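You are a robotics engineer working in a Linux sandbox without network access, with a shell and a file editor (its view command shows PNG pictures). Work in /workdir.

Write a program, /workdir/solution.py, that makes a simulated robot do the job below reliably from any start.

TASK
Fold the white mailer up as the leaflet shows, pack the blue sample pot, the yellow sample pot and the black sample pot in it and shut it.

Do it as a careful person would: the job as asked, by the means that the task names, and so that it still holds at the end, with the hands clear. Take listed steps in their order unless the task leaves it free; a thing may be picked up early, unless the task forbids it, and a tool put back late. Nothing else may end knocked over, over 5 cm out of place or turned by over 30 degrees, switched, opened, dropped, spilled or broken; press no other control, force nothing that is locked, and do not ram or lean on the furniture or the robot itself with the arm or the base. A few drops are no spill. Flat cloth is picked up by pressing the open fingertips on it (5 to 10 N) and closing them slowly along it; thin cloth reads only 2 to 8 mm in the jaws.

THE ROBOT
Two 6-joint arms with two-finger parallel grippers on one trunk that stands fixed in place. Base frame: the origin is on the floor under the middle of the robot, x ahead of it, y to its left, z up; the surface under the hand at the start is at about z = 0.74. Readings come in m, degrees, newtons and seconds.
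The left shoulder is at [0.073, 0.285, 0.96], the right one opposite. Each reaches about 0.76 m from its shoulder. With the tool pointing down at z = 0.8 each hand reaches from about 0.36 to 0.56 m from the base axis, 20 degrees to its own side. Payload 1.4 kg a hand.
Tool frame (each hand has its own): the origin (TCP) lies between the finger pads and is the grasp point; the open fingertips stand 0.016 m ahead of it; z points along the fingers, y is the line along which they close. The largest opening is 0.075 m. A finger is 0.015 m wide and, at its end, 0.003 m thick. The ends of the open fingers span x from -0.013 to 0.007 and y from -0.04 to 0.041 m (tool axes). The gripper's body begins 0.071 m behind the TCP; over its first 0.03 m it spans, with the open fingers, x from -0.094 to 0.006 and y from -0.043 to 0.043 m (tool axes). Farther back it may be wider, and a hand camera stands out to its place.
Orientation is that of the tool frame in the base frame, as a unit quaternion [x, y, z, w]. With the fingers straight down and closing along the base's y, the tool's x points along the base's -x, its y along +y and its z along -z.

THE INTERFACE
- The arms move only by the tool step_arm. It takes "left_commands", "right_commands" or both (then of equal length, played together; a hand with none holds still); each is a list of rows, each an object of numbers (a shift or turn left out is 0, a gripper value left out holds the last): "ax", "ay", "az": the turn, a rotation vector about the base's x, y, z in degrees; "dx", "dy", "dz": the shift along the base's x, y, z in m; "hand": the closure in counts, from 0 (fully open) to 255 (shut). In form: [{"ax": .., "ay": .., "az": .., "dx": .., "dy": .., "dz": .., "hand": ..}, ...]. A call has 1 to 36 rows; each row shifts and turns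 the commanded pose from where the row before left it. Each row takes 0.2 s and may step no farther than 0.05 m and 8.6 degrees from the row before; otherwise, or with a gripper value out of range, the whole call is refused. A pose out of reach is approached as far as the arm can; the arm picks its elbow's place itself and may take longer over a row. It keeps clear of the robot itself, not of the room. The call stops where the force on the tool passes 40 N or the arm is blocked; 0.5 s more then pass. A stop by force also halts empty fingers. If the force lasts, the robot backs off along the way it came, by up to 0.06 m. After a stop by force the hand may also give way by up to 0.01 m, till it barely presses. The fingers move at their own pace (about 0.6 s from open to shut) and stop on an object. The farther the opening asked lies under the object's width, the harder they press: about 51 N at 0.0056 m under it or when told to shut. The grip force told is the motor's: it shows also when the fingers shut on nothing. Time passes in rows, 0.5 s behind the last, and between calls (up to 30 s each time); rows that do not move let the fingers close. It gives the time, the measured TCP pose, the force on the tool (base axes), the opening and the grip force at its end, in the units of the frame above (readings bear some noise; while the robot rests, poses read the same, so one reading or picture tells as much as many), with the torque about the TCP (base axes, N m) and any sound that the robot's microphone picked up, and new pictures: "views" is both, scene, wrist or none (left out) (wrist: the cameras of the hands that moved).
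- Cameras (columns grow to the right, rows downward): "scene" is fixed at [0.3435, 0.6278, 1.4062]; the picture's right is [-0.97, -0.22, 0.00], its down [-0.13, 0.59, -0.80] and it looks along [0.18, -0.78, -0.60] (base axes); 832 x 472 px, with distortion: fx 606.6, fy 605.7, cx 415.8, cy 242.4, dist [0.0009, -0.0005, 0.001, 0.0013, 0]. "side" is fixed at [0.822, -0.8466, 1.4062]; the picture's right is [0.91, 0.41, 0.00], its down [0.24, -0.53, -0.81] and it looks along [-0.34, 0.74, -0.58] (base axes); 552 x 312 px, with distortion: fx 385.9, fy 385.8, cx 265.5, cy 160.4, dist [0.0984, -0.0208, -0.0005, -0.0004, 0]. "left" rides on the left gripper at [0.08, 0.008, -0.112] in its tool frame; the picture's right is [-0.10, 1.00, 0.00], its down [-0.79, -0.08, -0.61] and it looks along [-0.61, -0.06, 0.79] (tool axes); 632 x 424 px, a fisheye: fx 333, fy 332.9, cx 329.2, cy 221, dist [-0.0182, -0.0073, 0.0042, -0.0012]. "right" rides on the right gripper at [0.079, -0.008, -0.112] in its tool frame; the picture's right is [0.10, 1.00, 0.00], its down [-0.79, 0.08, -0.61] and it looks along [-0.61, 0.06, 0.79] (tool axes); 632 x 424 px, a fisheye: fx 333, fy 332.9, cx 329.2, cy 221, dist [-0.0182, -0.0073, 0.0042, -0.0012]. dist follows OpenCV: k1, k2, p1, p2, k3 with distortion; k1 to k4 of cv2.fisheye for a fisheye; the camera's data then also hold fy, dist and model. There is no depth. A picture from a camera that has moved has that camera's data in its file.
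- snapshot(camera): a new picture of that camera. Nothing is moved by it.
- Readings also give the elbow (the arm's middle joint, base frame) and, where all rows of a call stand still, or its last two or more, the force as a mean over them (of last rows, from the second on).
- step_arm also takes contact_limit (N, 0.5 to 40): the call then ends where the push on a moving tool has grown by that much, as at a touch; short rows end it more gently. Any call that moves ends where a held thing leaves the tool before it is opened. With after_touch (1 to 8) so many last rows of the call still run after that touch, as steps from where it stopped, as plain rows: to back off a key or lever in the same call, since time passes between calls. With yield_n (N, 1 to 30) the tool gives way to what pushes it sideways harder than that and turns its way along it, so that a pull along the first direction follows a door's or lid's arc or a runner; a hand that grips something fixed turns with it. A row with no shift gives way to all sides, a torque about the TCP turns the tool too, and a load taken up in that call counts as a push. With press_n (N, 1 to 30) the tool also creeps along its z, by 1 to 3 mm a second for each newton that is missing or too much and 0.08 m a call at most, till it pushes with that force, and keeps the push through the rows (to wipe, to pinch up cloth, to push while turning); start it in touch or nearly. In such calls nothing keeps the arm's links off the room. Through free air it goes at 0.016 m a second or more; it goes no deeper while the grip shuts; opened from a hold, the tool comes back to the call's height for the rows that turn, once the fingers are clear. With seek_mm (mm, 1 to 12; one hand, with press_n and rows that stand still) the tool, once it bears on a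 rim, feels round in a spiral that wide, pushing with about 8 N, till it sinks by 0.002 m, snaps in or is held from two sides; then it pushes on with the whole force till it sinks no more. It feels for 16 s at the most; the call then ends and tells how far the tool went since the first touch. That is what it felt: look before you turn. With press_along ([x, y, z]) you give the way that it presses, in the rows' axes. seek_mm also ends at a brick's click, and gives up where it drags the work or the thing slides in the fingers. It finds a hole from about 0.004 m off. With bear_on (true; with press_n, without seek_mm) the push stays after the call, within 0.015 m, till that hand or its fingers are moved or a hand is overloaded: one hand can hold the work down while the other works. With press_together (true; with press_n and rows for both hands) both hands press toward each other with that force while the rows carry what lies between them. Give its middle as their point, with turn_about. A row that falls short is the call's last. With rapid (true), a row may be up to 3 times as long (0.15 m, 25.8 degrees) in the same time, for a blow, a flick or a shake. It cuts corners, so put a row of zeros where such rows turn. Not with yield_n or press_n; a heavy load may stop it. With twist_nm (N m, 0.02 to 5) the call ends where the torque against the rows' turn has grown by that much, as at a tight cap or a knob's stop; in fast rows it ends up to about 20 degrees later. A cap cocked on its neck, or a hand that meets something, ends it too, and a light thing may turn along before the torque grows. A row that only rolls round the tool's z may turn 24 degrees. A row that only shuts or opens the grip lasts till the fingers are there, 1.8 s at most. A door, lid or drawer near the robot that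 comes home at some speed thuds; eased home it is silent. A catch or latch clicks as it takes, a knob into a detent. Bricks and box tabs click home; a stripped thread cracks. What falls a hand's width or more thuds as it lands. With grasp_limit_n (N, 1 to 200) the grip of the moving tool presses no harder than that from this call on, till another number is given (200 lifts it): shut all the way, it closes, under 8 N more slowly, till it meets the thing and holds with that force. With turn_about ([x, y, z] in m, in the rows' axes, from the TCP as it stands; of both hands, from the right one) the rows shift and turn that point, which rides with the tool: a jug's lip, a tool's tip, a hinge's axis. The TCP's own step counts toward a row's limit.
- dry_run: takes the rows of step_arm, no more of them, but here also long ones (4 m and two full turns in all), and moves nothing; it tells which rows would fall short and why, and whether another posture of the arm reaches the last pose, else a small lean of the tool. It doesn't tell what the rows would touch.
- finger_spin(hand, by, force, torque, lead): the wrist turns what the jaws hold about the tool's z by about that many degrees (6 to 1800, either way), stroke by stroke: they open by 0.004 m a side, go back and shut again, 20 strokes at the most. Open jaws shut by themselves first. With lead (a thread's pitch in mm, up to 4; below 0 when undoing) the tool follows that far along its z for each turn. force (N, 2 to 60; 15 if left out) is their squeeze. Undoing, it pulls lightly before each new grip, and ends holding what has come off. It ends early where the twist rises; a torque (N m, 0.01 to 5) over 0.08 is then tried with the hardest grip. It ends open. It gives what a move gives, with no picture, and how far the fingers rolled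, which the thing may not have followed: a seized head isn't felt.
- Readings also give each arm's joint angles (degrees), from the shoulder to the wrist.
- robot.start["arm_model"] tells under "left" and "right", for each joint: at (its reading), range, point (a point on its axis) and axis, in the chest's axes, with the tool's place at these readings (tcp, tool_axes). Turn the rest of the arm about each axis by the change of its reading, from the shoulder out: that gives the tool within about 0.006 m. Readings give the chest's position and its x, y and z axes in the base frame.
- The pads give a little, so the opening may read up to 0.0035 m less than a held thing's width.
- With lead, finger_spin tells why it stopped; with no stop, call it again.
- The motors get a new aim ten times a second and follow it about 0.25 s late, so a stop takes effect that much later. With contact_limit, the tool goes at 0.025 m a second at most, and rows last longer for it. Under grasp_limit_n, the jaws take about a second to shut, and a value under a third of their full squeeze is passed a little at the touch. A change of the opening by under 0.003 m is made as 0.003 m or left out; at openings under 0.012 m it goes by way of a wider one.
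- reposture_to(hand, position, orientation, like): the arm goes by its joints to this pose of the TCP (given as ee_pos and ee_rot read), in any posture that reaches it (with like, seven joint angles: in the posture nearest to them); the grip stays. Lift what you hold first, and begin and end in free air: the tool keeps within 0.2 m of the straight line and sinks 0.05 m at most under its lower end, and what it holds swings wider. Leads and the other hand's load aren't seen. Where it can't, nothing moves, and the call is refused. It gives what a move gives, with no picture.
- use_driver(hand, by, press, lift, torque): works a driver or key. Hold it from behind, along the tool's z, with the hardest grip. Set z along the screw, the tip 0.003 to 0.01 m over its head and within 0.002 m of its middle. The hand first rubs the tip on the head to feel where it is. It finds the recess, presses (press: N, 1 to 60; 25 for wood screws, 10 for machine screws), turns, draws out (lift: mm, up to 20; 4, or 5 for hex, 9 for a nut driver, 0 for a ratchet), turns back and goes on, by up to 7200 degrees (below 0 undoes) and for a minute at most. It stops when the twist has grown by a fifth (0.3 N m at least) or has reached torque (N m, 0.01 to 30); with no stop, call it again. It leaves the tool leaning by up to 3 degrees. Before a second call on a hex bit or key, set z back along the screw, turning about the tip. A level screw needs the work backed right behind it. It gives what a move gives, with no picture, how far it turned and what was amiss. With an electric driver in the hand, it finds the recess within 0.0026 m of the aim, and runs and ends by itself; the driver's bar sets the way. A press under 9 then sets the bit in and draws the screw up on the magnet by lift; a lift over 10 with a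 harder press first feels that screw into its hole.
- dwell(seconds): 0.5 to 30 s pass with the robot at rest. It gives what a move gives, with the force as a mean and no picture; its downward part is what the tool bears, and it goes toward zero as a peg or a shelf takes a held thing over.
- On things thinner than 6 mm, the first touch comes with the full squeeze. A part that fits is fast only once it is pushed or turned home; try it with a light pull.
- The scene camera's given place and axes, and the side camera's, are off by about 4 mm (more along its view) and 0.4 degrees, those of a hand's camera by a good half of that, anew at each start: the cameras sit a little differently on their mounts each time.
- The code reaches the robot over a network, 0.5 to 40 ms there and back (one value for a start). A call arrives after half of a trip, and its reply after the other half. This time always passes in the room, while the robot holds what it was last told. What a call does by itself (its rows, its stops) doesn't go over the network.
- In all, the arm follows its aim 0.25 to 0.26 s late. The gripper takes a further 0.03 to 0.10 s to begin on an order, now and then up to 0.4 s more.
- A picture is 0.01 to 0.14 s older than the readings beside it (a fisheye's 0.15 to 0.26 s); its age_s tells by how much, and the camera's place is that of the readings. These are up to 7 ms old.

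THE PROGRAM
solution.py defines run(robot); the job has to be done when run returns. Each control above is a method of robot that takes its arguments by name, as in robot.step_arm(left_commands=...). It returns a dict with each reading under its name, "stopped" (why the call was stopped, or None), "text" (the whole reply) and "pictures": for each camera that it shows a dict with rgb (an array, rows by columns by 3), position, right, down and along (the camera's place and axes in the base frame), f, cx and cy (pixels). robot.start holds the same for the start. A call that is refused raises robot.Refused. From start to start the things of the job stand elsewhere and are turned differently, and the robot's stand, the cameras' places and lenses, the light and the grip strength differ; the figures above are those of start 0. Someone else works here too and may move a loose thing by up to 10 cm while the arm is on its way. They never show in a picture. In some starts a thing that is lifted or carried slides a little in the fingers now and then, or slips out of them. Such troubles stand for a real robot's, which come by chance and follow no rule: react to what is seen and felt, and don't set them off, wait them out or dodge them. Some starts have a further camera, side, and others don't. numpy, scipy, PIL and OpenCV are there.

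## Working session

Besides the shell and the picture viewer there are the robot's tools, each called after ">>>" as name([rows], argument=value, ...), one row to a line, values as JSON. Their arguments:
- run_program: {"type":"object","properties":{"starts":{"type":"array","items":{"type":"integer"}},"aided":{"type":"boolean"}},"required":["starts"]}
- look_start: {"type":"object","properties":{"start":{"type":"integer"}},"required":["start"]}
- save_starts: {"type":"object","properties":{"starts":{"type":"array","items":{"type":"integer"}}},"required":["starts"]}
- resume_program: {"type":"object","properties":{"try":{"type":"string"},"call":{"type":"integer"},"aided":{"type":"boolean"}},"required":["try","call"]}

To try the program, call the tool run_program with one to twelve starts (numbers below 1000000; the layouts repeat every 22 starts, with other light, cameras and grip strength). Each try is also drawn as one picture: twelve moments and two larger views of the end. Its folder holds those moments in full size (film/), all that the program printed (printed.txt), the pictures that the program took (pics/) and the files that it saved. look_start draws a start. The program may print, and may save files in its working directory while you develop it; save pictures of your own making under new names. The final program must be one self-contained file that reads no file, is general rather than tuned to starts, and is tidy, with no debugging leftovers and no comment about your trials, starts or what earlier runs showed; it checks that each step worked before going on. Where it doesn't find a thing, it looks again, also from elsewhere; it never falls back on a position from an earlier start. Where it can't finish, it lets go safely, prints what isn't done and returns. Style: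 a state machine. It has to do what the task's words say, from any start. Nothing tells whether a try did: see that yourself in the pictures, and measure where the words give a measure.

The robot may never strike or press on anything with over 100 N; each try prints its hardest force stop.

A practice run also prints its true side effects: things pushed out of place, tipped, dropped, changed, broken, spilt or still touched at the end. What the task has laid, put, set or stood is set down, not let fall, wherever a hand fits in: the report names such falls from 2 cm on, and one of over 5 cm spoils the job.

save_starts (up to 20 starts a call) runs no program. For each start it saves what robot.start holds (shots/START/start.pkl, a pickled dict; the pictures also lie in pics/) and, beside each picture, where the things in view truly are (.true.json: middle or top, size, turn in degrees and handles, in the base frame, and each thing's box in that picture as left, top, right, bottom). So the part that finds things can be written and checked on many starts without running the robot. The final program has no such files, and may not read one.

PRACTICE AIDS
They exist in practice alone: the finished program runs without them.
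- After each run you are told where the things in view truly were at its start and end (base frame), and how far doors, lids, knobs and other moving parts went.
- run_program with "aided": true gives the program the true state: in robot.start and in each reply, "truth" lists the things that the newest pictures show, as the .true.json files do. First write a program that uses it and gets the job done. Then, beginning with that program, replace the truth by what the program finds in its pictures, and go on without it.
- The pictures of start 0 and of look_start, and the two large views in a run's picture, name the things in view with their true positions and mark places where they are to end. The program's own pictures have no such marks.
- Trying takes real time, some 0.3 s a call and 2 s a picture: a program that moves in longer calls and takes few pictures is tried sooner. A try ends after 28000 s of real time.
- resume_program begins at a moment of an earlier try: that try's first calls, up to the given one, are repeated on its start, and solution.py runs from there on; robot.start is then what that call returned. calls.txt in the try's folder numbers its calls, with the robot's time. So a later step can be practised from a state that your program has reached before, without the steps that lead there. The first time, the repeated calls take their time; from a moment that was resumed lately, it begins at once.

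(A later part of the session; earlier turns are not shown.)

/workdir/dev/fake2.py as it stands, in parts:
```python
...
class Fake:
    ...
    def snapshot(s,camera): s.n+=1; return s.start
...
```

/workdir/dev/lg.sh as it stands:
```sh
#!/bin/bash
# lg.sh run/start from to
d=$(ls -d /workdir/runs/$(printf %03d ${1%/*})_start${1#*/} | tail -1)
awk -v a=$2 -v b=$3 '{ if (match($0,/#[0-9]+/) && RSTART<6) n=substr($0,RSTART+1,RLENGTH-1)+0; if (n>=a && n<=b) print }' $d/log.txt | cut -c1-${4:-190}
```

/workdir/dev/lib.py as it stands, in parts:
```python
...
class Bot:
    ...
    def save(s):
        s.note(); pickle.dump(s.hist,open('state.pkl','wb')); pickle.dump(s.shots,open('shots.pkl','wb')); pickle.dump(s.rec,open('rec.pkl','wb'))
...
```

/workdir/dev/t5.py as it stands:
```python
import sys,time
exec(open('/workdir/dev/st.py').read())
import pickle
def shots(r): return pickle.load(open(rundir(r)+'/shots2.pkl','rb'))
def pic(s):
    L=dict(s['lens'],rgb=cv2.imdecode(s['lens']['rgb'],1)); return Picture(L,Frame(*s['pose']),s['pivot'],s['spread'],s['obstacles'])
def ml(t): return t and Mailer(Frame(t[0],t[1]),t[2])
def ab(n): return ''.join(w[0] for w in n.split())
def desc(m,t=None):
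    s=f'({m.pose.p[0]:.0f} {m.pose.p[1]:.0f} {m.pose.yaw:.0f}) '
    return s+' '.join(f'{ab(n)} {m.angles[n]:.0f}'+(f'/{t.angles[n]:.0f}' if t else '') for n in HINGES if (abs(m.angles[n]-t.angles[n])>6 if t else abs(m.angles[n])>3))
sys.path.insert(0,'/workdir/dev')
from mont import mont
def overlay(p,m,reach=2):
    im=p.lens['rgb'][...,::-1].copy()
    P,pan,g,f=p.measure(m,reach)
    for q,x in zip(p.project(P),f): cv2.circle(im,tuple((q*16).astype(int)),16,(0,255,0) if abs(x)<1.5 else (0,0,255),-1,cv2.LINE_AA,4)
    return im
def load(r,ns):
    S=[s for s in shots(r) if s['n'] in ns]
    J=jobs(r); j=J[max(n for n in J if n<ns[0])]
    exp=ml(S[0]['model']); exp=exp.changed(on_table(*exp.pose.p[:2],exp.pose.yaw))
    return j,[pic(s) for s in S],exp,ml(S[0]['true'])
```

View /workdir/runs/117_start141/film.png

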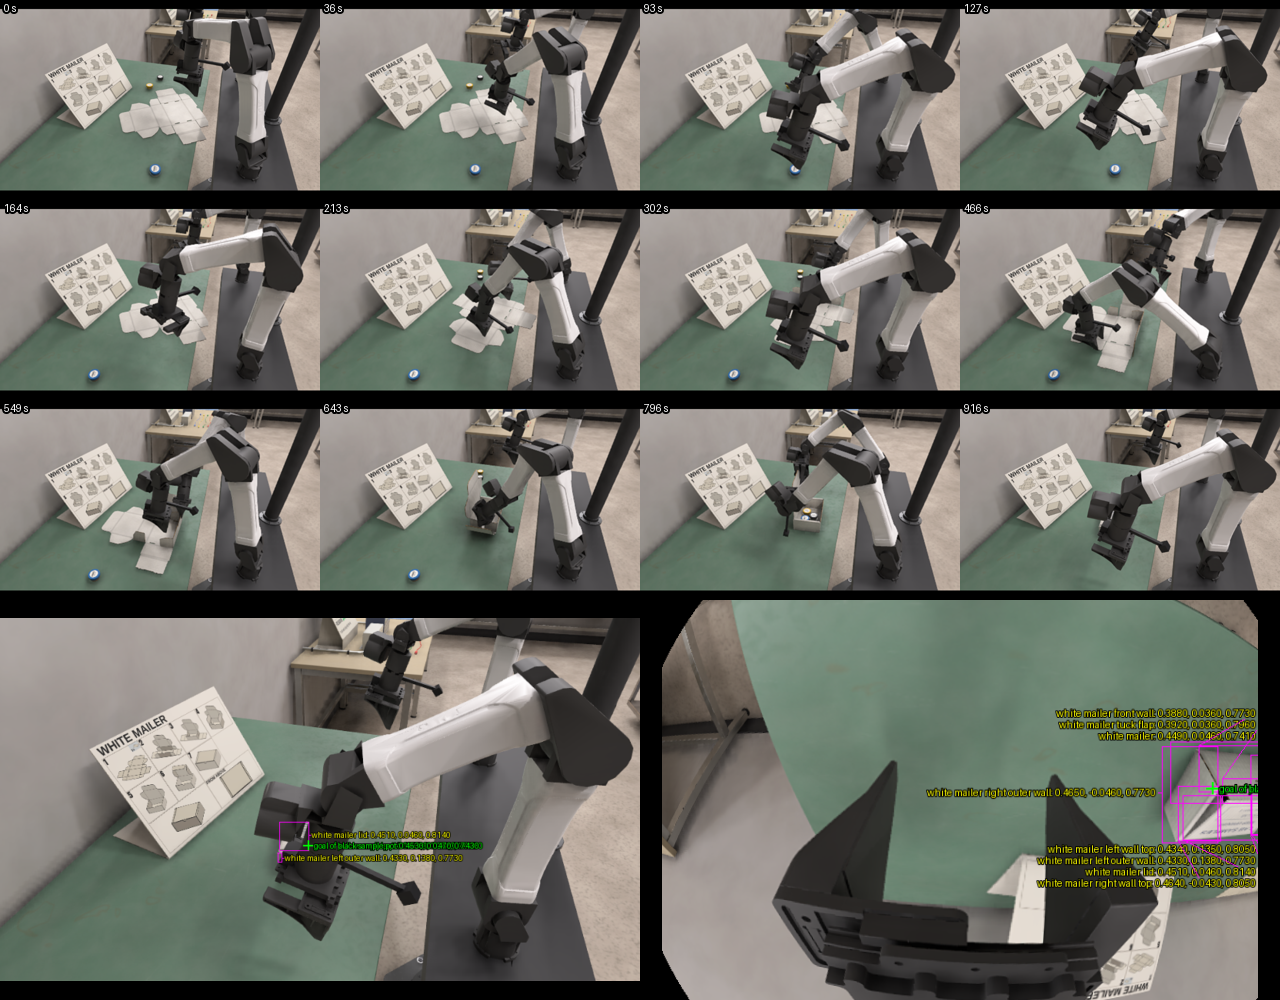

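```bash
cd /workdir && ls runs/117_start141; ls runs/117_start141/pics | tail -30; tail -90 runs/117_start141/calls.txt | cut -c1-170
```

```text
calls.txt
film
film.png
pics
printed.txt
solution.py
428_right.json
428_right.png
432_right.json
432_right.png
441_left.json
441_left.png
442_right.json
442_right.png
445_right.json
445_right.png
455_left.json
455_left.png
456_right.json
456_right.png
458_left.json
458_left.png
459_right.json
459_right.png
493_left.json
493_left.png
494_right.json
494_right.png
515_left.json
515_left.png
516_right.json
516_right.png
524_left.json
524_left.png
525_right.json
525_right.png
388 721.6 s step_arm
389 724.2 s step_arm
390 727.0 s step_arm
391 729.7 s step_arm
392 731.2 s step_arm
393 733.0 s step_arm
394 735.6 s step_arm
395 738.0 s step_arm
396 738.0 s snapshot
397 738.1 s snapshot
398 740.6 s step_arm
399 743.8 s step_arm
400 743.9 s snapshot
401 745.7 s step_arm
402 747.9 s step_arm
403 750.2 s step_arm
404 753.0 s step_arm
405 754.6 s step_arm
406 756.4 s step_arm
407 759.2 s step_arm
408 761.6 s step_arm
409 761.6 s snapshot
410 761.7 s snapshot
411 763.0 s step_arm
412 763.0 s snapshot
413 763.1 s snapshot
414 766.0 s step_arm
415 769.6 s step_arm
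416 770.4 s reposture_to
417 772.5 s step_arm
418 773.4 s step_arm
419 774.2 s step_arm
420 778.2 s step_arm
421 779.9 s step_arm
422 785.4 s step_arm
423 789.0 s step_arm
424 792.0 s step_arm
425 796.2 s step_arm
426 797.6 s step_arm
427 798.4 s step_arm
428 799.2 s step_arm
429 801.8 s step_arm
430 803.5 s step_arm
431 806.0 s step_arm
432 811.4 s step_arm
433 815.0 s step_arm
434 818.0 s step_arm
435 822.5 s step_arm
436 823.4 s step_arm
437 824.2 s step_arm
438 824.9 s step_arm
439 826.5 s step_arm
440 827.7 s step_arm
441 828.8 s step_arm
442 829.6 s step_arm
443 832.4 s step_arm
444 834.1 s step_arm
445 835.9 s step_arm
446 836.0 s snapshot
447 836.1 s snapshot
448 838.8 s step_arm
449 841.2 s step_arm
450 842.0 s reposture_to
451 846.4 s step_arm
452 850.2 s step_arm
453 851.6 s step_arm
454 853.6 s step_arm
455 854.6 s step_arm
456 855.4 s step_arm
457 856.3 s step_arm
458 857.9 s step_arm
459 860.3 s step_arm
460 862.9 s step_arm
461 866.3 s step_arm
462 872.8 s dwell
463 875.6 s step_arm
464 882.2 s dwell
465 885.2 s step_arm
466 885.2 s snapshot
467 885.3 s snapshot
468 888.1 s step_arm
469 891.5 s step_arm
470 894.9 s step_arm
471 901.5 s dwell
472 904.2 s step_arm
473 910.8 s dwell
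474 913.4 s step_arm
475 913.4 s snapshot
476 913.5 s snapshot
477 916.3 s step_arm
```

```bash
cd /workdir && python3 - <<'E'
from PIL import Image
d='runs/117_start141/pics/'
n=['458_left','459_right','493_left','494_right','515_left','516_right']
im=Image.new('RGB',(632*2,424*3))
for i,k in enumerate(n): im.paste(Image.open(d+k+'.png'),(632*(i%2),424*(i//2)))
im.save('dev/m1.png')
E
ls runs/117_start141/film; ls dev; sed -n 1,200p dev/hooks.py
```

```text
00_0s.png
01_36s.png
02_93s.png
03_127s.png
04_164s.png
05_213s.png
06_302s.png
07_466s.png
08_549s.png
09_643s.png
10_796s.png
11_916s.png
__pycache__
avg_004_start2.npy
avg_004_start2.png
avg_004_start24.npy
avg_004_start24.png
box.py
cal.py
cal2.py
cal3.py
cal4.py
closes.py
dry.py
ed.py
elb.py
elb2.py
elb3.py
fake.py
fake2.py
fit.py
geo.py
hooks.py
j.sh
leaf.png
lg.sh
lib.py
lib_old.py
m1.png
m2.png
mk.py
mont.py
mv.py
ov.sh
pa.py
pb.py
plan.py
plan2.py
plot.py
prim.py
px.py
reach.py
rect.png
rm.py
scan.py
shape.py
st.py
stiff.py
sv.py
t.py
t1.py
t2.py
t3.py
t30.py
t31.py
t32.py
t4.py
t5.py
tab.py
tl.py
tm.py
top.py
tv.py
tv2.py
tv3.py
v.py


# ================= development hooks
import pickle as _pk, sys as _sys, time as _time, traceback as _tb
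np.set_printoptions(precision=1,suppress=True,linewidth=200)
_ab=lambda k:''.join(w[0] for w in k.split()) if k!='left wing' and k!='right wing' else k[0]+'W'
_f=lambda v:'('+' '.join(f'{x:.0f}' for x in v)+')'
def _o(P):
    "heading, pitch, roll as in tool()"
    R=P.R@np.diag([-1.,1,-1]); return '({:.0f} {:.0f} {:.1f})'.format(*(Rotation.from_matrix(R).as_euler('ZXY',degrees=True)[[0,2,1]]*[1,-1,1]))
class _Spy:
    def __init__(s,robot,n=0): s.r=robot; s.n=n; s.start=robot.start; s.Refused=robot.Refused; s.T={}; s.t=0
    def __getattr__(s,k):
        def f(**kw):
            r=getattr(s.r,k)(**kw); s.n+=1; s.t=r.get("time_s") or s.t
            if k=='snapshot':
                for t in r.get('truth') or []: s.T[t['name'].replace('white mailer','').strip().replace('lid wing','wing')]=dict(t,n=s.n)
            return r
        return f
def _truth(spy,age=3):
    T=spy.T; 
    if '' not in T: return None
    m=T['']; c=np.array(m['centre'][:2]); a0=np.radians(m['yaw']+90); z=0
    for k,v in {'back wall':(61.5,0),'front wall':(-61.5,0),'left outer wall':(0,93.2),'right outer wall':(0,-93.2)}.items():
        if k in T and T[k]['n']>=m['n']-1: z+=complex(*(np.array(T[k]['pivot'][:2])-c))*np.conj(complex(*v))
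    a=a0+0.5*np.angle(z*np.exp(-1j*a0)) if z else a0
    return Mailer(on_table(*c*1000,np.degrees(a)),{k:T[k]['now'] for k in HINGES if k in T})
_D=dict(shots=[],states={},job=None,gauge=None)
def _w(f,name):
    def deco(g):
        old=getattr(f,name); setattr(f,name,lambda *a,**k:g(old,*a,**k))
    return deco
@_w(Bot,'picture')
def _(old,s,cam):
    p=old(s,cam); M=_truth(s.robot); j=_D['job']; _D['pics']=_D.get('pics',[])[-2:]+[p]
    _D['shots'].append(dict(n=s.robot.n,cam=cam,state=j.state,lens=dict(p.lens,rgb=cv2.imencode('.jpg',p.lens['rgb'],[1,96,cv2.IMWRITE_JPEG_SAMPLING_FACTOR,cv2.IMWRITE_JPEG_SAMPLING_FACTOR_444])[1]),pose=(p.pose.p,p.pose.R),pivot=p.pivot,spread=p.spread,obstacles=p.obstacles,true=M and (M.pose.p,M.pose.R,M.angles),model=j.mailer and (j.mailer.pose.p,j.mailer.pose.R,j.mailer.angles),holding=set(j.holding),pots={k:t['centre'] for k,t in s.robot.T.items() if k.endswith('pot') and 'centre' in t}))
    return p
@_w(Bot,'send')
def _(old,s,rows,sq):
    old(s,rows,sq); j=_D['job']
    extra=[l[:(260 if 'reach' in l else 70)].replace('out of reach, approached as far as the arm can','SHORT') for l in s.state['text'].split('\n') if l and not l.startswith(('stops so far','time_s','left_','right_','chest','left joints','right joints'))]
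    B=(j.box if j.mailer else WORLD)
    print(f'   #{s.robot.n}',*[f'{h[0]}{_f(B.inv()@s.pose(h)@TIP)} o{_o(B.inv()@s.pose(h))} e{_f(B.R.T@(s.reading(h).p-s.commands[h].p))} F{_f(B.R.T@s.state[h+"_ft_force"])} w{s.width(h):.1f}'+(f' g{s.state[h+"_finger_force"]:.0f}' if j.state=='latch_side' else '') for h in rows],*(['!']+extra if extra else []))
    if j.state in WATCH and not _D.get('in'):
        for c in WATCHCAM: _peek(j,{'hand':j.hand,'other':OTHER[j.hand]}.get(c,c))
        M=_truth(s.robot)
        if M: print('      true',_pose(M,j),s.robot.T['']['tilt'],*[f'{_ab(k)} {a:.0f}'+'?'*(s.robot.T.get(k,{'n':0})['n']<=s.robot.n-len(WATCHCAM)) for k,a in M.angles.items() if _ab(k) in KEYS or _ab(k) in [j.hand[0]+x[1:] for x in KEYS if x[0]=='h']])
def _peek(j,c):
    j.bot.picture(c)
def _pose(M,j):
    d=j.box.inv()@(_D['gauge'] or Frame())@M.pose; return np.r_[d.p[:2],d.yaw]
@_w(Job,'look')
def _(old,s,*a,**k):
    e=s.mailer; _D['in']=1
    try: P=old(s,*a,**k)
    except Setback as x:
        if not ORACLE or 'not found' not in str(x): raise
        print('  ORACLE not found'); P=_D['pics'][-3:]
    finally: _D['in']=0
    M=_truth(s.bot.robot); d=e.pose.inv()@s.mailer.pose; m=s.mailer; _D['shots'][-1].update(fit=(m.pose.p,m.pose.R,m.angles),doubts=a[0] if a else None,gauge=_D['gauge'] and (_D['gauge'].p,_D['gauge'].R))
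    o=f'  #{s.bot.robot.n} look {_f([*m.pose.p[:2],m.pose.yaw])} moved{_f([*d.p[:2],d.yaw])} sup {support(P,m)[0]:.2f}'
    ks=[h for h in HINGES if a and a[0] and h in a[0] or M and abs(M.angles[h]-m.angles[h])>5]
    if M: o+=f' err{_pose(M,s)}'
    print(o,' '.join(f'{_ab(h)} {m.angles[h]:.0f}'+(f'/{M.angles[h]:.0f}' if M else '') for h in ks))
    if M and _D['gauge']:
        bad={h:M.angles[h] for h in HINGES if abs(M.angles[h]-m.angles[h])>(5 if a and a[0] and h in a[0] else 12) and s.bot.robot.T.get(h,{'n':-9})['n']>=s.bot.robot.n-2}
        er=_pose(M,s); far=np.hypot(*er[:2])>5 or abs(er[2])>2.5
        show=[f'{_ab(h)} {m.angles[h]:.0f}/{a:.0f}' for h,a in bad.items() if not(h.endswith(('inner wall','wall top')) and a>60)]
        if show or far: print('  ORACLE' if ORACLE else '  MISFIT',*show,f'pose{er}'*int(far))
        if (bad or far) and ORACLE: s.expect(bad,_D['gauge']@M.pose if far else None)
    return P
@_w(Job,'find_pots')
def _(old,s):
    old(s); T=s.bot.robot.T; G=_D['gauge'] or Frame()
    print(f'  #{s.bot.robot.n} pots far',s.table.far,*[f'{c}{_f(p)}'+(f'err{_f(p-(G@(np.array(T[c+" sample pot"]["centre"])*1000))[:2])}' if c+' sample pot' in T else '') for c,p in s.pots.items()])
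@_w(Bot,'anchor')
def _(old,s,h):
    old(s,h); print(f'  #{s.robot.n} anchor',h,'refused'*(h in s.adrift))
@_w(Arm,'learn')
def _(old,s,H,c,r):
    old(s,H,c,r); _D.setdefault('cal',[]).append(f'{np.linalg.norm(c[:3]):.0f}/{np.degrees(np.linalg.norm(c[3:])):.1f}')
def _state(name):
    @_w(Job,name)
    def _(old,s):
        r=s.bot.robot; s.bot.robot=None; s.visits[s.state,s.hand]-=1; _D['states'][r.n]=_pk.dumps(_flat((s.__dict__,_D['gauge']))); s.bot.robot=r; s.visits[s.state,s.hand]+=1
        print(f'#{r.n} t={r.t:.0f} real={_time.time()-_D["t0"]:.0f} == {name} {s.hand}')
        if name in STOP: raise KeyboardInterrupt
        n=old(s)
        if name=='survey': _D['gauge']=None
        if name=='calibrate':
            print('  cal',*_D.pop('cal',[])); M=_truth(r)
            if M: _D['gauge']=s.box@M.pose.inv(); print('  gauge',_f((s.box.p-M.pose.p)[:2]))
        return n
def _flat(o):
    if isinstance(o,(Frame,Mailer,Table,Bot,Arm)): return {'__c':type(o).__name__,'d':_flat(o.__dict__)}
    if type(o) is dict: return {k:_flat(v) for k,v in o.items() if k not in('pictures','truth')}
    if type(o) in(list,tuple): return type(o)(map(_flat,o))
    return o
def _fat(o):
    if type(o) is dict and '__c' in o: x=object.__new__(globals()[o['__c']]); x.__dict__.update(_fat(o['d'])); return x
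    if type(o) is dict: return {k:_fat(v) for k,v in o.items()}
    if type(o) in(list,tuple): return type(o)(map(_fat,o))
    return o
_names=list(Job.__dict__); 
for _n in _names[_names.index('survey'):]:
    if callable(Job.__dict__[_n]) and not _n.startswith('_'): _state(_n)
def run(robot):
    so=_sys.stdout; _sys.stdout=open('log.txt','w',buffering=1); _D['t0']=_time.time()
    global RESUME
    if RESUME:
        def dist(r):
            q=_pk.loads(_pk.load(open(f'/workdir/runs/{r[0]}/states.pkl','rb'))[r[1]])[0]['bot']['d']['state']
            return sum(np.abs(np.subtract(q[k],robot.start[k])).sum() for k in ('left_joint angles','right_joint angles','time_s'))
        RESUME=min(RESUME,key=dist); print('resume',RESUME,round(dist(RESUME),1))
    spy=_Spy(robot,RESUME[1] if RESUME else 0)
    if RESUME:
        st=_pk.load(open(f'/workdir/runs/{RESUME[0]}/states.pkl','rb')); _D['states']={k:v for k,v in st.items() if k<=RESUME[1]}
        d,_D['gauge']=_fat(_pk.loads(st[RESUME[1]])); job=object.__new__(Job); job.__dict__.update(d); job.bot.robot=spy; job.__dict__.setdefault('fast',set())
        if 'PATCH' in globals(): PATCH(job)
    else: job=Job(spy)
    _D['job']=job
    try:
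        try: job.run(); print('DONE')
        except (Stuck,robot.Refused) as e: print('STUCK',job.state,e); job.let_go()
    except KeyboardInterrupt: pass
    except Exception: _tb.print_exc(file=_sys.stdout,limit=-4)
    finally:
        print(f'#{spy.n} t={spy.t:.0f} real={_time.time()-_D["t0"]:.0f} end')
        _pk.dump(_D['states'],open('states.pkl','wb')); _pk.dump(_D['shots'],open('shots2.pkl','wb')); _sys.stdout.close(); _sys.stdout=so
    print(*open('log.txt').read().split('\n')[-3:])
```

View /workdir/dev/m1.png

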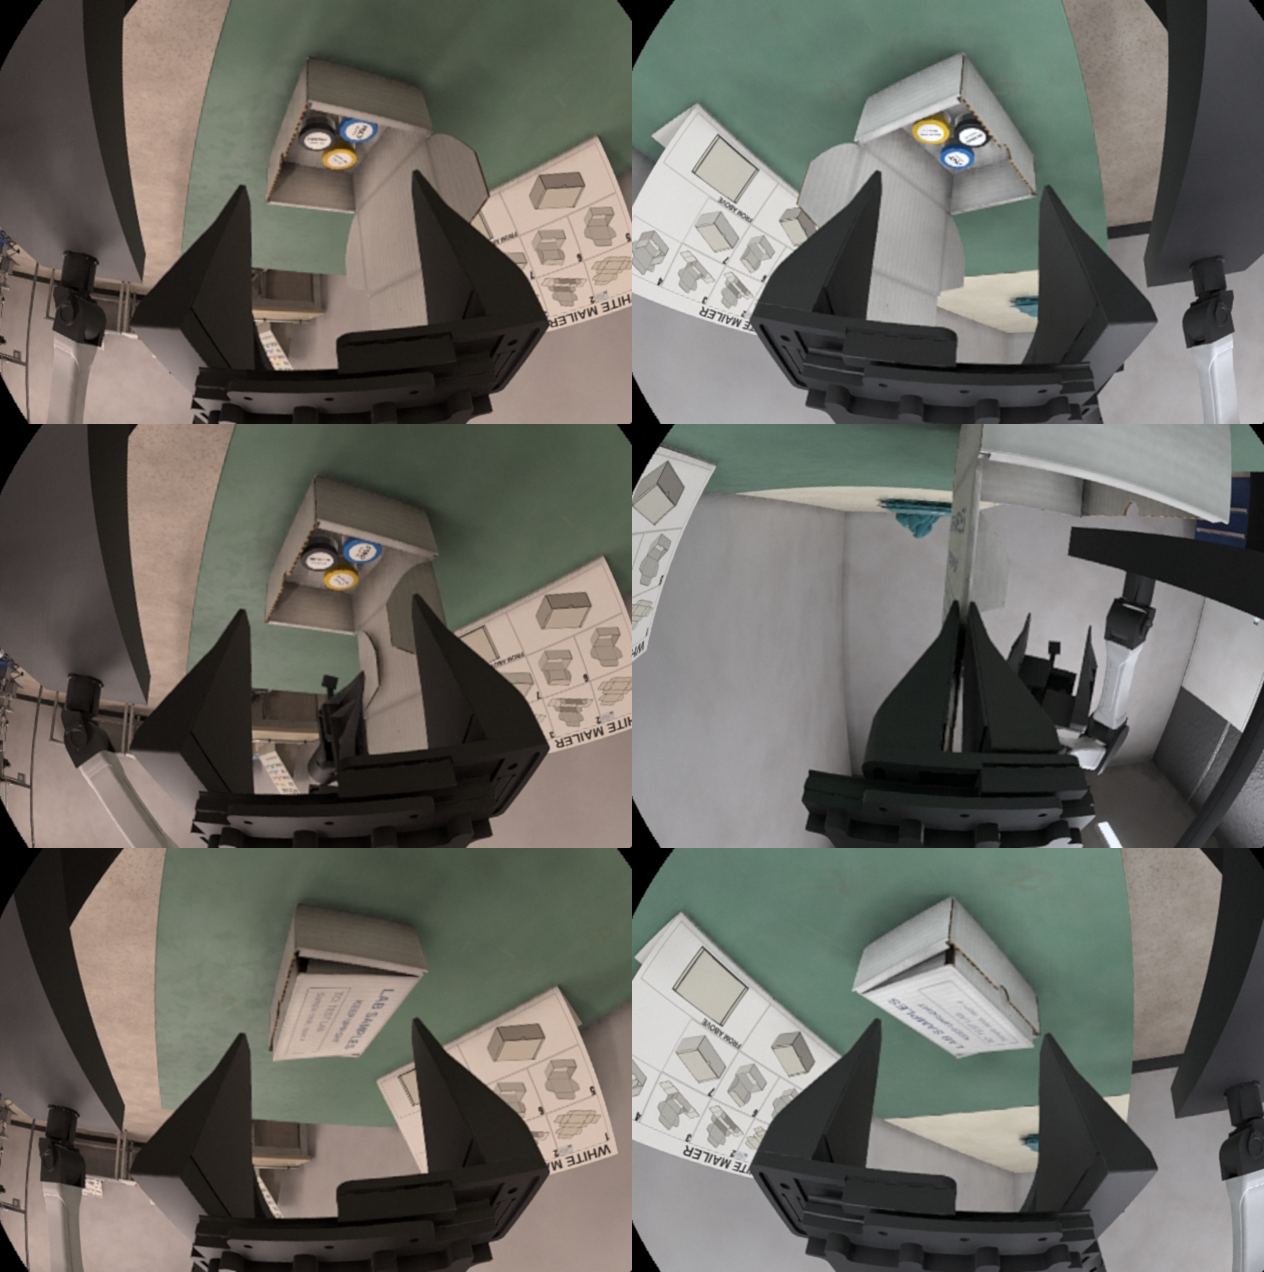

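```bash
cd /workdir && cat > dev/peek.py <<'E'
def run(robot):
    print(robot.start['text'][:1500])
    seen = {}
    for cam in ('scene', 'left', 'right'):
        r = robot.snapshot(camera=cam)
        for t in r.get('truth') or []:
            seen[t['name']] = t
    for k, t in seen.items():
        if k == 'white mailer' or 'pot' in k or 'lid' in k or 'tuck' in k:
            print(k, {a: b for a, b in t.items() if a in ('centre', 'yaw', 'tilt', 'now')})
E
cp dev/peek.py solution.py
```

```text
(no output)
```

>>> resume_program(try="runs/117_start141", call=449, aided=true)

```text
start 141: the program ran to its end; ended at 841 s after 3 calls; force stops 0; side effects: sample box lid is still touched; sample box right dust is still touched; picture: runs/118_start141/film.png
truly, at the start (base frame, m): white mailer middle [0.367, -0.077, 0.741], turned -57.0 degrees; blue sample pot middle [0.37, 0.309, 0.752], turned -81.0 degrees; white mailer inside top [0.37, -0.074, 0.743], turned -57.0 degrees; yellow sample pot middle [0.583, -0.261, 0.752], turned -25.0 degrees; black sample pot middle [0.548, -0.378, 0.752], turned 2.0 degrees; white mailer left wall top middle [0.279, 0.057, 0.741], turned to 0.0 degrees (shut 90.0, open 0.0); white mailer left outer wall middle [0.298, 0.028, 0.741], turned to 0.0 degrees (shut 90.0, open 0.0); white mailer left inner wall middle [0.26, 0.086, 0.741], turned to 0.0 degrees (shut 90.0, open 0.0); white mailer left front ear middle [0.226, -0.029, 0.741], turned to -0.0 degrees (shut 90.0, open 0.0); white mailer left back ear middle [0.379, 0.072, 0.741], turned to 0.0 degrees (shut 90.0, open 0.0); white mailer right front ear middle [0.355, -0.225, 0.741], turned to -0.0 degrees (shut 90.0, open 0.0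); white mailer front wall middle [0.29, -0.128, 0.741], turned to 0.0 degrees (shut 90.0, open 0.0); white mailer back wall middle [0.445, -0.025, 0.741], turned to -0.0 degrees (shut 90.0, open 0.0); white mailer right outer wall middle [0.436, -0.181, 0.741], turned to 0.0 degrees (shut 90.0, open 0.0); white mailer right wall top middle [0.455, -0.21, 0.741], turned to 0.0 degrees (shut 90.0, open 0.0); white mailer left lid wing middle [0.464, 0.113, 0.741], turned to 0.0 degrees (shut 90.0, open 0.0)
truly, at the end (base frame, m): white mailer middle [0.485, 0.043, 0.754], turned -80.0 degrees; blue sample pot middle [0.493, 0.074, 0.769], turned -72.0 degrees; white mailer inside top [0.489, 0.044, 0.756], turned -80.0 degrees; yellow sample pot middle [0.504, 0.017, 0.77], turned -20.0 degrees; black sample pot middle [0.461, 0.037, 0.763], turned 24.0 degrees; white mailer right lid wing middle [0.534, -0.006, 0.887], turned to 172.0 degrees (shut 90.0, open 0.0); white mailer lid middle [0.527, 0.052, 0.886], turned to -3.6 degrees (shut 90.0, open 0.0); white mailer right wall top middle [0.49, -0.047, 0.817], turned to 80.5 degrees (shut 90.0, open 0.0); white mailer right back ear middle [0.529, -0.04, 0.791], turned to 89.6 degrees (shut 90.0, open 0.0); white mailer tuck flap middle [0.517, 0.052, 0.973], turned to 0.1 degrees (shut 90.0, open 0.0); white mailer right inner wall middle [0.495, -0.043, 0.787], turned to 98.8 degrees (shut 90.0, open 0.0); white mailer right outer wall middle [0.496, -0.05, 0.786], turned to 89.6 degrees (shut 90.0, open 0.0); white mailer back wall middle [0.539, 0.053, 0.796], turned to 89.7 degrees (shut 90.0, open 0.0); white mailer left lid wing middle [0.491, 0.124, 0.884], turned to 103.5 degrees (shut 90.0, open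 0.0); white mailer front wall middle [0.42, 0.031, 0.773], turned to 89.5 degrees (shut 90.0, open 0.0); white mailer left wall top middle [0.458, 0.131, 0.815], turned to 81.2 degrees (shut 90.0, open 0.0)
truly, parts that move: white mailer left wall top turns from 90 (shut) to 0 (open) degrees: 0 at the start, 0 to 98 on the way, 81.2 at the end; white mailer left outer wall turns from 90 (shut) to 0 (open) degrees: 0 at the start, 0 to 90.4 on the way, 89.6 at the end; white mailer left inner wall turns from 90 (shut) to 0 (open) degrees: 0 at the start, 0 to 110.2 on the way, 98.1 at the end; white mailer left front ear turns from 90 (shut) to 0 (open) degrees: -0 at the start, -22.3 to 150.7 on the way, 89.5 at the end; white mailer left back ear turns from 90 (shut) to 0 (open) degrees: 0 at the start, 0 to 153.1 on the way, 89.6 at the end; white mailer right front ear turns from 90 (shut) to 0 (open) degrees: -0 at the start, -22.3 to 150.1 on the way, 89.5 at the end; white mailer front wall turns from 90 (shut) to 0 (open) degrees: 0 at the start, 0 to 146.1 on the way, 89.5 at the end; white mailer back wall turns from 90 (shut) to 0 (open) degrees: -0 at the start, -0.1 to 89.8 on the way, 89.7 at the end
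time_s: 841.2
left_ee_pos: [0.3236, 0.3595, 0.9139]
left_ee_rot: [-0.005, 0.993, -0.009, 0.114]
left_ft_force: [-0.4, 0.6, 0.6]
left_torque: [0.02, 0.01, -0.02]
left_gripper_width: 0.0747
left_finger_force: 0.1
left_joint angles: [-13.2, -0.8, 0.0, 119.7, 48.5, 86.1, -12.2]
left_elbow: [0.0761, 0.3041, 1.224]
right_ee_pos: [0.519, -0.0369, 0.8664]
right_ee_rot: [0.59, -0.539, -0.511, -0.317]
right_ft_force: [1.9, 0.1, -1.9]
right_torque: [-0.09, 0.17, -0.06]
right_gripper_width: 0.0038
right_finger_force: 52.1
right_joint angles: [13.7, 79.5, 0.0, 19.9, 87.9, 16.3, -87.0]
right_elbow: [0.332, -0.2341, 1.008]
right hand out of reach, approached as far as the arm can: row 9 (row 9: joint 4 at its end (1 is at the shoulder); short by 0.009 m and 1.0 degrees)
right joints allow a turn about the tool's z of: [0.0, -30.0]
chest position: [0.0, 0.0, 0.9601]
chest axes: [[1.0, 0.0, 0.0], [0.0, 1.0, 0.0], [0.0, 0.0, 1.0]]
white mailer {'centre': [0.486, 0.043, 0.754], 'yaw': -80.0, 'tilt': 10}
blue sample pot {'centre': [0.494, 0.074, 0.77], 'yaw': -73.0, 'tilt': 10}
yellow sample pot {'centre': [0.505, 0.017, 0.77], 'yaw': -20.0, 'tilt': 10}
black sample pot {'centre': [0.462, 0.038, 0.763], 'yaw': 24.0, 'tilt': 10}
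white mailer right lid wing {'centre': [0.535, -0.006, 0.888], 'now': 172.0}
white mailer lid {'centre': [0.528, 0.053, 0.886], 'now': -3.6}
white mailer tuck flap {'centre': [0.518, 0.052, 0.974], 'now': 0.1}
white mailer left lid wing {'centre': [0.492, 0.124, 0.884], 'now': 103.5}
```

>>> resume_program(try="runs/117_start141", call=451, aided=true)

```text
start 141: the program ran to its end; ended at 847 s after 3 calls; force stops 0; side effects: sample box lid is still touched; sample box right dust is still touched; picture: runs/119_start141/film.png
truly, at the start (base frame, m): white mailer middle [0.367, -0.077, 0.741], turned -57.0 degrees; blue sample pot middle [0.37, 0.309, 0.752], turned -81.0 degrees; white mailer inside top [0.37, -0.074, 0.743], turned -57.0 degrees; yellow sample pot middle [0.583, -0.261, 0.752], turned -25.0 degrees; black sample pot middle [0.548, -0.378, 0.752], turned 2.0 degrees; white mailer left wall top middle [0.279, 0.057, 0.741], turned to 0.0 degrees (shut 90.0, open 0.0); white mailer left outer wall middle [0.298, 0.028, 0.741], turned to 0.0 degrees (shut 90.0, open 0.0); white mailer left inner wall middle [0.26, 0.086, 0.741], turned to 0.0 degrees (shut 90.0, open 0.0); white mailer left front ear middle [0.226, -0.029, 0.741], turned to -0.0 degrees (shut 90.0, open 0.0); white mailer left back ear middle [0.379, 0.072, 0.741], turned to 0.0 degrees (shut 90.0, open 0.0); white mailer right front ear middle [0.355, -0.225, 0.741], turned to -0.0 degrees (shut 90.0, open 0.0); white mailer front wall middle [0.29, -0.128, 0.741], turned to 0.0 degrees (shut 90.0, open 0.0); white mailer back wall middle [0.445, -0.025, 0.741], turned to -0.0 degrees (shut 90.0, open 0.0); white mailer right outer wall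 middle [0.436, -0.181, 0.741], turned to 0.0 degrees (shut 90.0, open 0.0); white mailer right wall top middle [0.455, -0.21, 0.741], turned to 0.0 degrees (shut 90.0, open 0.0); white mailer left lid wing middle [0.464, 0.113, 0.741], turned to 0.0 degrees (shut 90.0, open 0.0)
truly, at the end (base frame, m): white mailer middle [0.436, 0.043, 0.741], turned -78.0 degrees; blue sample pot middle [0.39, 0.078, 0.755], turned -29.0 degrees; yellow sample pot middle [0.407, -0.007, 0.755], turned -66.0 degrees; black sample pot middle [0.399, 0.035, 0.755], turned 25.0 degrees; white mailer right lid wing middle [0.455, -0.013, 0.835], turned to 172.0 degrees (shut 90.0, open 0.0); white mailer right wall top middle [0.454, -0.045, 0.805], turned to 80.5 degrees (shut 90.0, open 0.0); white mailer right inner wall middle [0.454, -0.042, 0.775], turned to 98.8 degrees (shut 90.0, open 0.0); white mailer right outer wall middle [0.455, -0.049, 0.773], turned to 89.6 degrees (shut 90.0, open 0.0); white mailer lid middle [0.446, 0.045, 0.837], turned to 55.7 degrees (shut 90.0, open 0.0); white mailer tuck flap middle [0.374, 0.03, 0.885], turned to 0.1 degrees (shut 90.0, open 0.0); white mailer front wall middle [0.376, 0.031, 0.773], turned to 89.5 degrees (shut 90.0, open 0.0); white mailer back wall middle [0.496, 0.055, 0.773], turned to 91.2 degrees (shut 90.0, open 0.0); white mailer left lid wing middle [0.418, 0.117, 0.819], turned to 103.3 degrees (shut 90.0, open 0.0); white mailer left wall top middle [0.418, 0.131, 0.805], turned to 81.2 degrees (shut 90.0, open 0.0); white mailer left inner wall middle [0.419, 0.128, 0.774], turned to 98.1 degrees (shut 90.0, open 0.0); white mailer left outer wall middle [0.418, 0.135, 0.773], turned to 89.6 degrees (shut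 90.0, open 0.0)
truly, parts that move: white mailer left wall top turns from 90 (shut) to 0 (open) degrees: 0 at the start, 0 to 81.2 on the way, 81.2 at the end; white mailer left outer wall turns from 90 (shut) to 0 (open) degrees: 0 at the start, 0 to 89.6 on the way, 89.6 at the end; white mailer left inner wall turns from 90 (shut) to 0 (open) degrees: 0 at the start, 0 to 98.1 on the way, 98.1 at the end; white mailer left front ear turns from 90 (shut) to 0 (open) degrees: -0 at the start, -0 to -0 on the way, -0 at the end; white mailer left back ear turns from 90 (shut) to 0 (open) degrees: 0 at the start, 0 to 0 on the way, 0 at the end; white mailer right front ear turns from 90 (shut) to 0 (open) degrees: -0 at the start, -0 to -0 on the way, -0 at the end; white mailer front wall turns from 90 (shut) to 0 (open) degrees: 0 at the start, 0 to 89.5 on the way, 89.5 at the end; white mailer back wall turns from 90 (shut) to 0 (open) degrees: -0 at the start, -0 to 91.2 on the way, 91.2 at the end
time_s: 846.4
left_ee_pos: [0.3237, 0.3595, 0.9139]
left_ee_rot: [-0.005, 0.993, -0.009, 0.114]
left_ft_force: [-0.4, 0.6, 0.6]
left_torque: [0.02, 0.01, -0.02]
left_gripper_width: 0.0747
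left_finger_force: 0.1
left_joint angles: [-13.2, -0.8, 0.0, 119.7, 48.5, 86.1, -12.2]
left_elbow: [0.0761, 0.3041, 1.224]
right_ee_pos: [0.4721, -0.0396, 0.8309]
right_ee_rot: [0.739, -0.236, -0.203, -0.597]
right_ft_force: [-5.0, -0.8, 2.9]
right_torque: [-0.11, 0.01, -0.04]
right_gripper_width: 0.0038
right_finger_force: 52.1
right_joint angles: [15.1, 43.5, 0.0, 117.7, -30.3, 18.2, -93.0]
right_elbow: [0.255, -0.2481, 1.152]
right joints allow a turn about the tool's z of: [220.0, -20.0]
chest position: [0.0, 0.0, 0.9601]
chest axes: [[1.0, 0.0, 0.0], [0.0, 1.0, 0.0], [0.0, 0.0, 1.0]]
white mailer {'centre': [0.436, 0.043, 0.741], 'yaw': -78.0, 'tilt': 0}
blue sample pot {'centre': [0.39, 0.078, 0.755], 'yaw': -29.0, 'tilt': 0}
yellow sample pot {'centre': [0.407, -0.007, 0.755], 'yaw': -66.0, 'tilt': 0}
black sample pot {'centre': [0.398, 0.035, 0.755], 'yaw': 25.0, 'tilt': 0}
white mailer right lid wing {'centre': [0.455, -0.013, 0.835], 'now': 172.0}
white mailer lid {'centre': [0.446, 0.045, 0.837], 'now': 55.7}
white mailer tuck flap {'centre': [0.374, 0.03, 0.885], 'now': 0.1}
white mailer left lid wing {'centre': [0.418, 0.117, 0.819], 'now': 103.3}
```

```bash
cd /workdir && cp /tmp/final_117.py solution.py && cat dev/elb3.py | head -40; cat dev/t32.py; dev/lg.sh 116/120 0 0 2>/dev/null | head -3; grep -A32 '== tuck_in' runs/116_start120/log.txt | cut -c1-220
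```

```text
exec(open('/workdir/dev/st.py').read())
import re
out=[]
for d in sorted(glob.glob('/workdir/runs/10[235]_start*')):
    r=d.split('/')[-1].replace('_start','/')
    m=re.search(r'#(\d+) t=\S+ real=\S+ == face_mailer',open(d+'/log.txt').read())
    if not m: continue
    j=jobs(r)[int(m[1])]; hand=j.first; m=-SIDE[hand]; box=j.box; goal=j.workplace(-75*m)@Frame(R=rz(3*m)); a=j.bot.arms[hand]
    row=[]
    for cy,p in ((70,0),(70,6),(70,9),(58,0),(58,6)):
        corner=np.array([-61.5,-cy*m,38]); q=j.bot.joints(hand); sl=[];el=[]
        for share,h in [(0,70),(0,0)]+[(s,0) for s in np.linspace(0,1,7)[1:]]+[(1,70)]:
            w=way(box.toward(goal,share,corner),corner+[0,0,h],tool(-90*m,p)); c,q=a.command_for(w.pose,q); q,s=a.solve(c,q); sl.append(s); el.append(np.degrees(q[2]))
        row.append((round(el[1]),round(el[0]),round(min(sl[1:]))))
    out.append((row,r,hand[0],box.p[:2].round(),round(box.yaw)))
out.sort(key=lambda o:o[0][0])
for o in out[:10]: print(*o)
print(np.min([o[0] for o in out],0))
# last hand views of the open tray, per run
exec(open('/workdir/dev/t5.py').read())
import re
ims=[]
for r in sys.argv[1:]:
    n=[int(m[1]) for l in open(rundir(r)+'/log.txt') for m in [re.match(r'#(\d+) t=.*== take_lid',l)] if m][0]
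    S=[s for s in shots(r) if s['n']>n][:2]
    ims.append(np.hstack([cv2.resize(pic(s).lens['rgb'][...,::-1],None,fx=.75,fy=.75) for s in S]))
cv2.imwrite('dev/m1.png',np.vstack(ims))
#0 t=0 real=0 == survey right
#465 t=845 real=1228 == tuck_in left
   #466 l(-79 358 154) o(2 13 -0.3) e(-5 -1 -6) F(1 -1 1) w75.0
   #467 r(123 10 130) o(106 72 0.3) e(-1 -4 -2) F(-8 -2 1) w4.8
   #468 r(68 1 102) o(107 72 -56.6) e(-2 -1 1) F(1 -1 2) w4.8
   #469 l(-65 -32 150) o(-0 9 -0.5) e(0 3 -1) F(6 -7 4) w0.0
   #470 l(-73 -32 130) o(-1 14 -0.5) e(0 0 8) F(2 -0 5) w0.0 r(0 -59 97) o(94 70 -57.4) e(-2 -2 -4) F(-1 -1 0) w4.4
   #471 l(-57 -30 93) o(0 40 0.7) e(-12 3 -1) F(-3 1 6) w0.0 r(2 -58 98) o(93 70 -57.8) e(16 -10 7) F(4 1 -0) w4.2
   #472 l(-46 -35 89) o(0 49 -0.4) e(-21 1 -12) F(-4 -1 1) w0.0 r(4 -58 99) o(92 71 -57.0) e(22 -11 10) F(3 -1 2) w4.2
   #473 l(-45 -34 89) o(-1 48 0.0) e(-26 1 -17) F(-8 5 1) w0.0 r(4 -58 99) o(92 71 -57.1) e(22 -11 10) F(4 -0 0) w4.2
   #474 l(-45 -34 73) o(-1 49 0.1) e(-25 3 -18) F(-4 0 1) w0.0 r(2 -59 88) o(93 70 -68.3) e(25 -13 13) F(5 0 3) w4.2
   #475 l(-78 -36 73) o(-1 48 0.2) e(-2 -1 -8) F(1 0 -3) w0.0 r(1 -60 88) o(93 68 -69.5) e(3 -3 1) F(2 -1 -0) w4.2
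#475 t=866 real=1264 == shut_lid left
   #476 l(-30 1 102) o(-1 14 -0.8) e(2 -1 7) F(1 -1 5) w0.0
      true [ 3.3  3.6 -1.7] 0 l 68 tf 103 lW 103 rW 172
   #478 r(-18 -148 97) o(91 55 -69.6) e(-1 2 -2) F(1 -2 2) w36.2
      true [ 3.3  3.6 -1.5] 0 l 69 tf 103 lW 103 rW 103
   #480 l(-39 2 60) o(-0 13 -0.2) e(11 -11 19) F(-1 3 8) w0.0
      true [ 3.3  3.6 -1.7] 0 l 91 tf 89 lW 103 rW 103
   #483 l(-41 4 126) o(-0 13 0.1) e(-4 4 -10) F(2 -2 -0) w0.0
      true [ 3.3  3.6 -1.7] 0 l 91 tf 89 lW 103 rW 103
#484 t=884 real=1291 == check left
   #486 l(-59 161 183) o(-71 26 0.3) e(-2 1 -7) F(1 -1 0) w75.0 r(-112 -130 191) o(49 29 -0.3) e(-2 -1 1) F(-6 -0 -3) w75.0
  #488 look (448 52 9) moved(3 3 -1) sup 0.81 err[ 0.   0.3 -0.4] l 84/91 lW 84/103 liw 92/98 rW 84/103 riw 92/99
  MISFIT lW 84/103 rW 84/103 
   #489 l(-72 325 154) o(-10 14 -0.3) e(-4 2 -6) F(0 -1 0) w75.0 r(-184 -387 158) o(-8 15 0.2) e(-2 0 -1) F(-2 0 -1) w75.0
#489 t=897 real=1301 == shut_lid left
   #490 l(-35 3 83) o(-0 14 -0.6) e(-1 2 -3) F(1 -0 2) w0.0
      true [ 0.   0.3 -0.4] 0 l 91 tf 89 lW 103 rW 103
   #492 l(-45 6 59) o(-1 12 0.7) e(5 -7 18) F(0 1 9) w0.0
      true [ 0.   0.3 -0.3] 0 l 91 tf 88 lW 103 rW 103
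   #495 l(-42 3 126) o(-1 13 0.1) e(-5 3 -10) F(-1 0 -2) w0.0
      true [ 0.   0.3 -0.3] 0 l 91 tf 88 lW 103 rW 103
#496 t=912 real=1320 == check left
```

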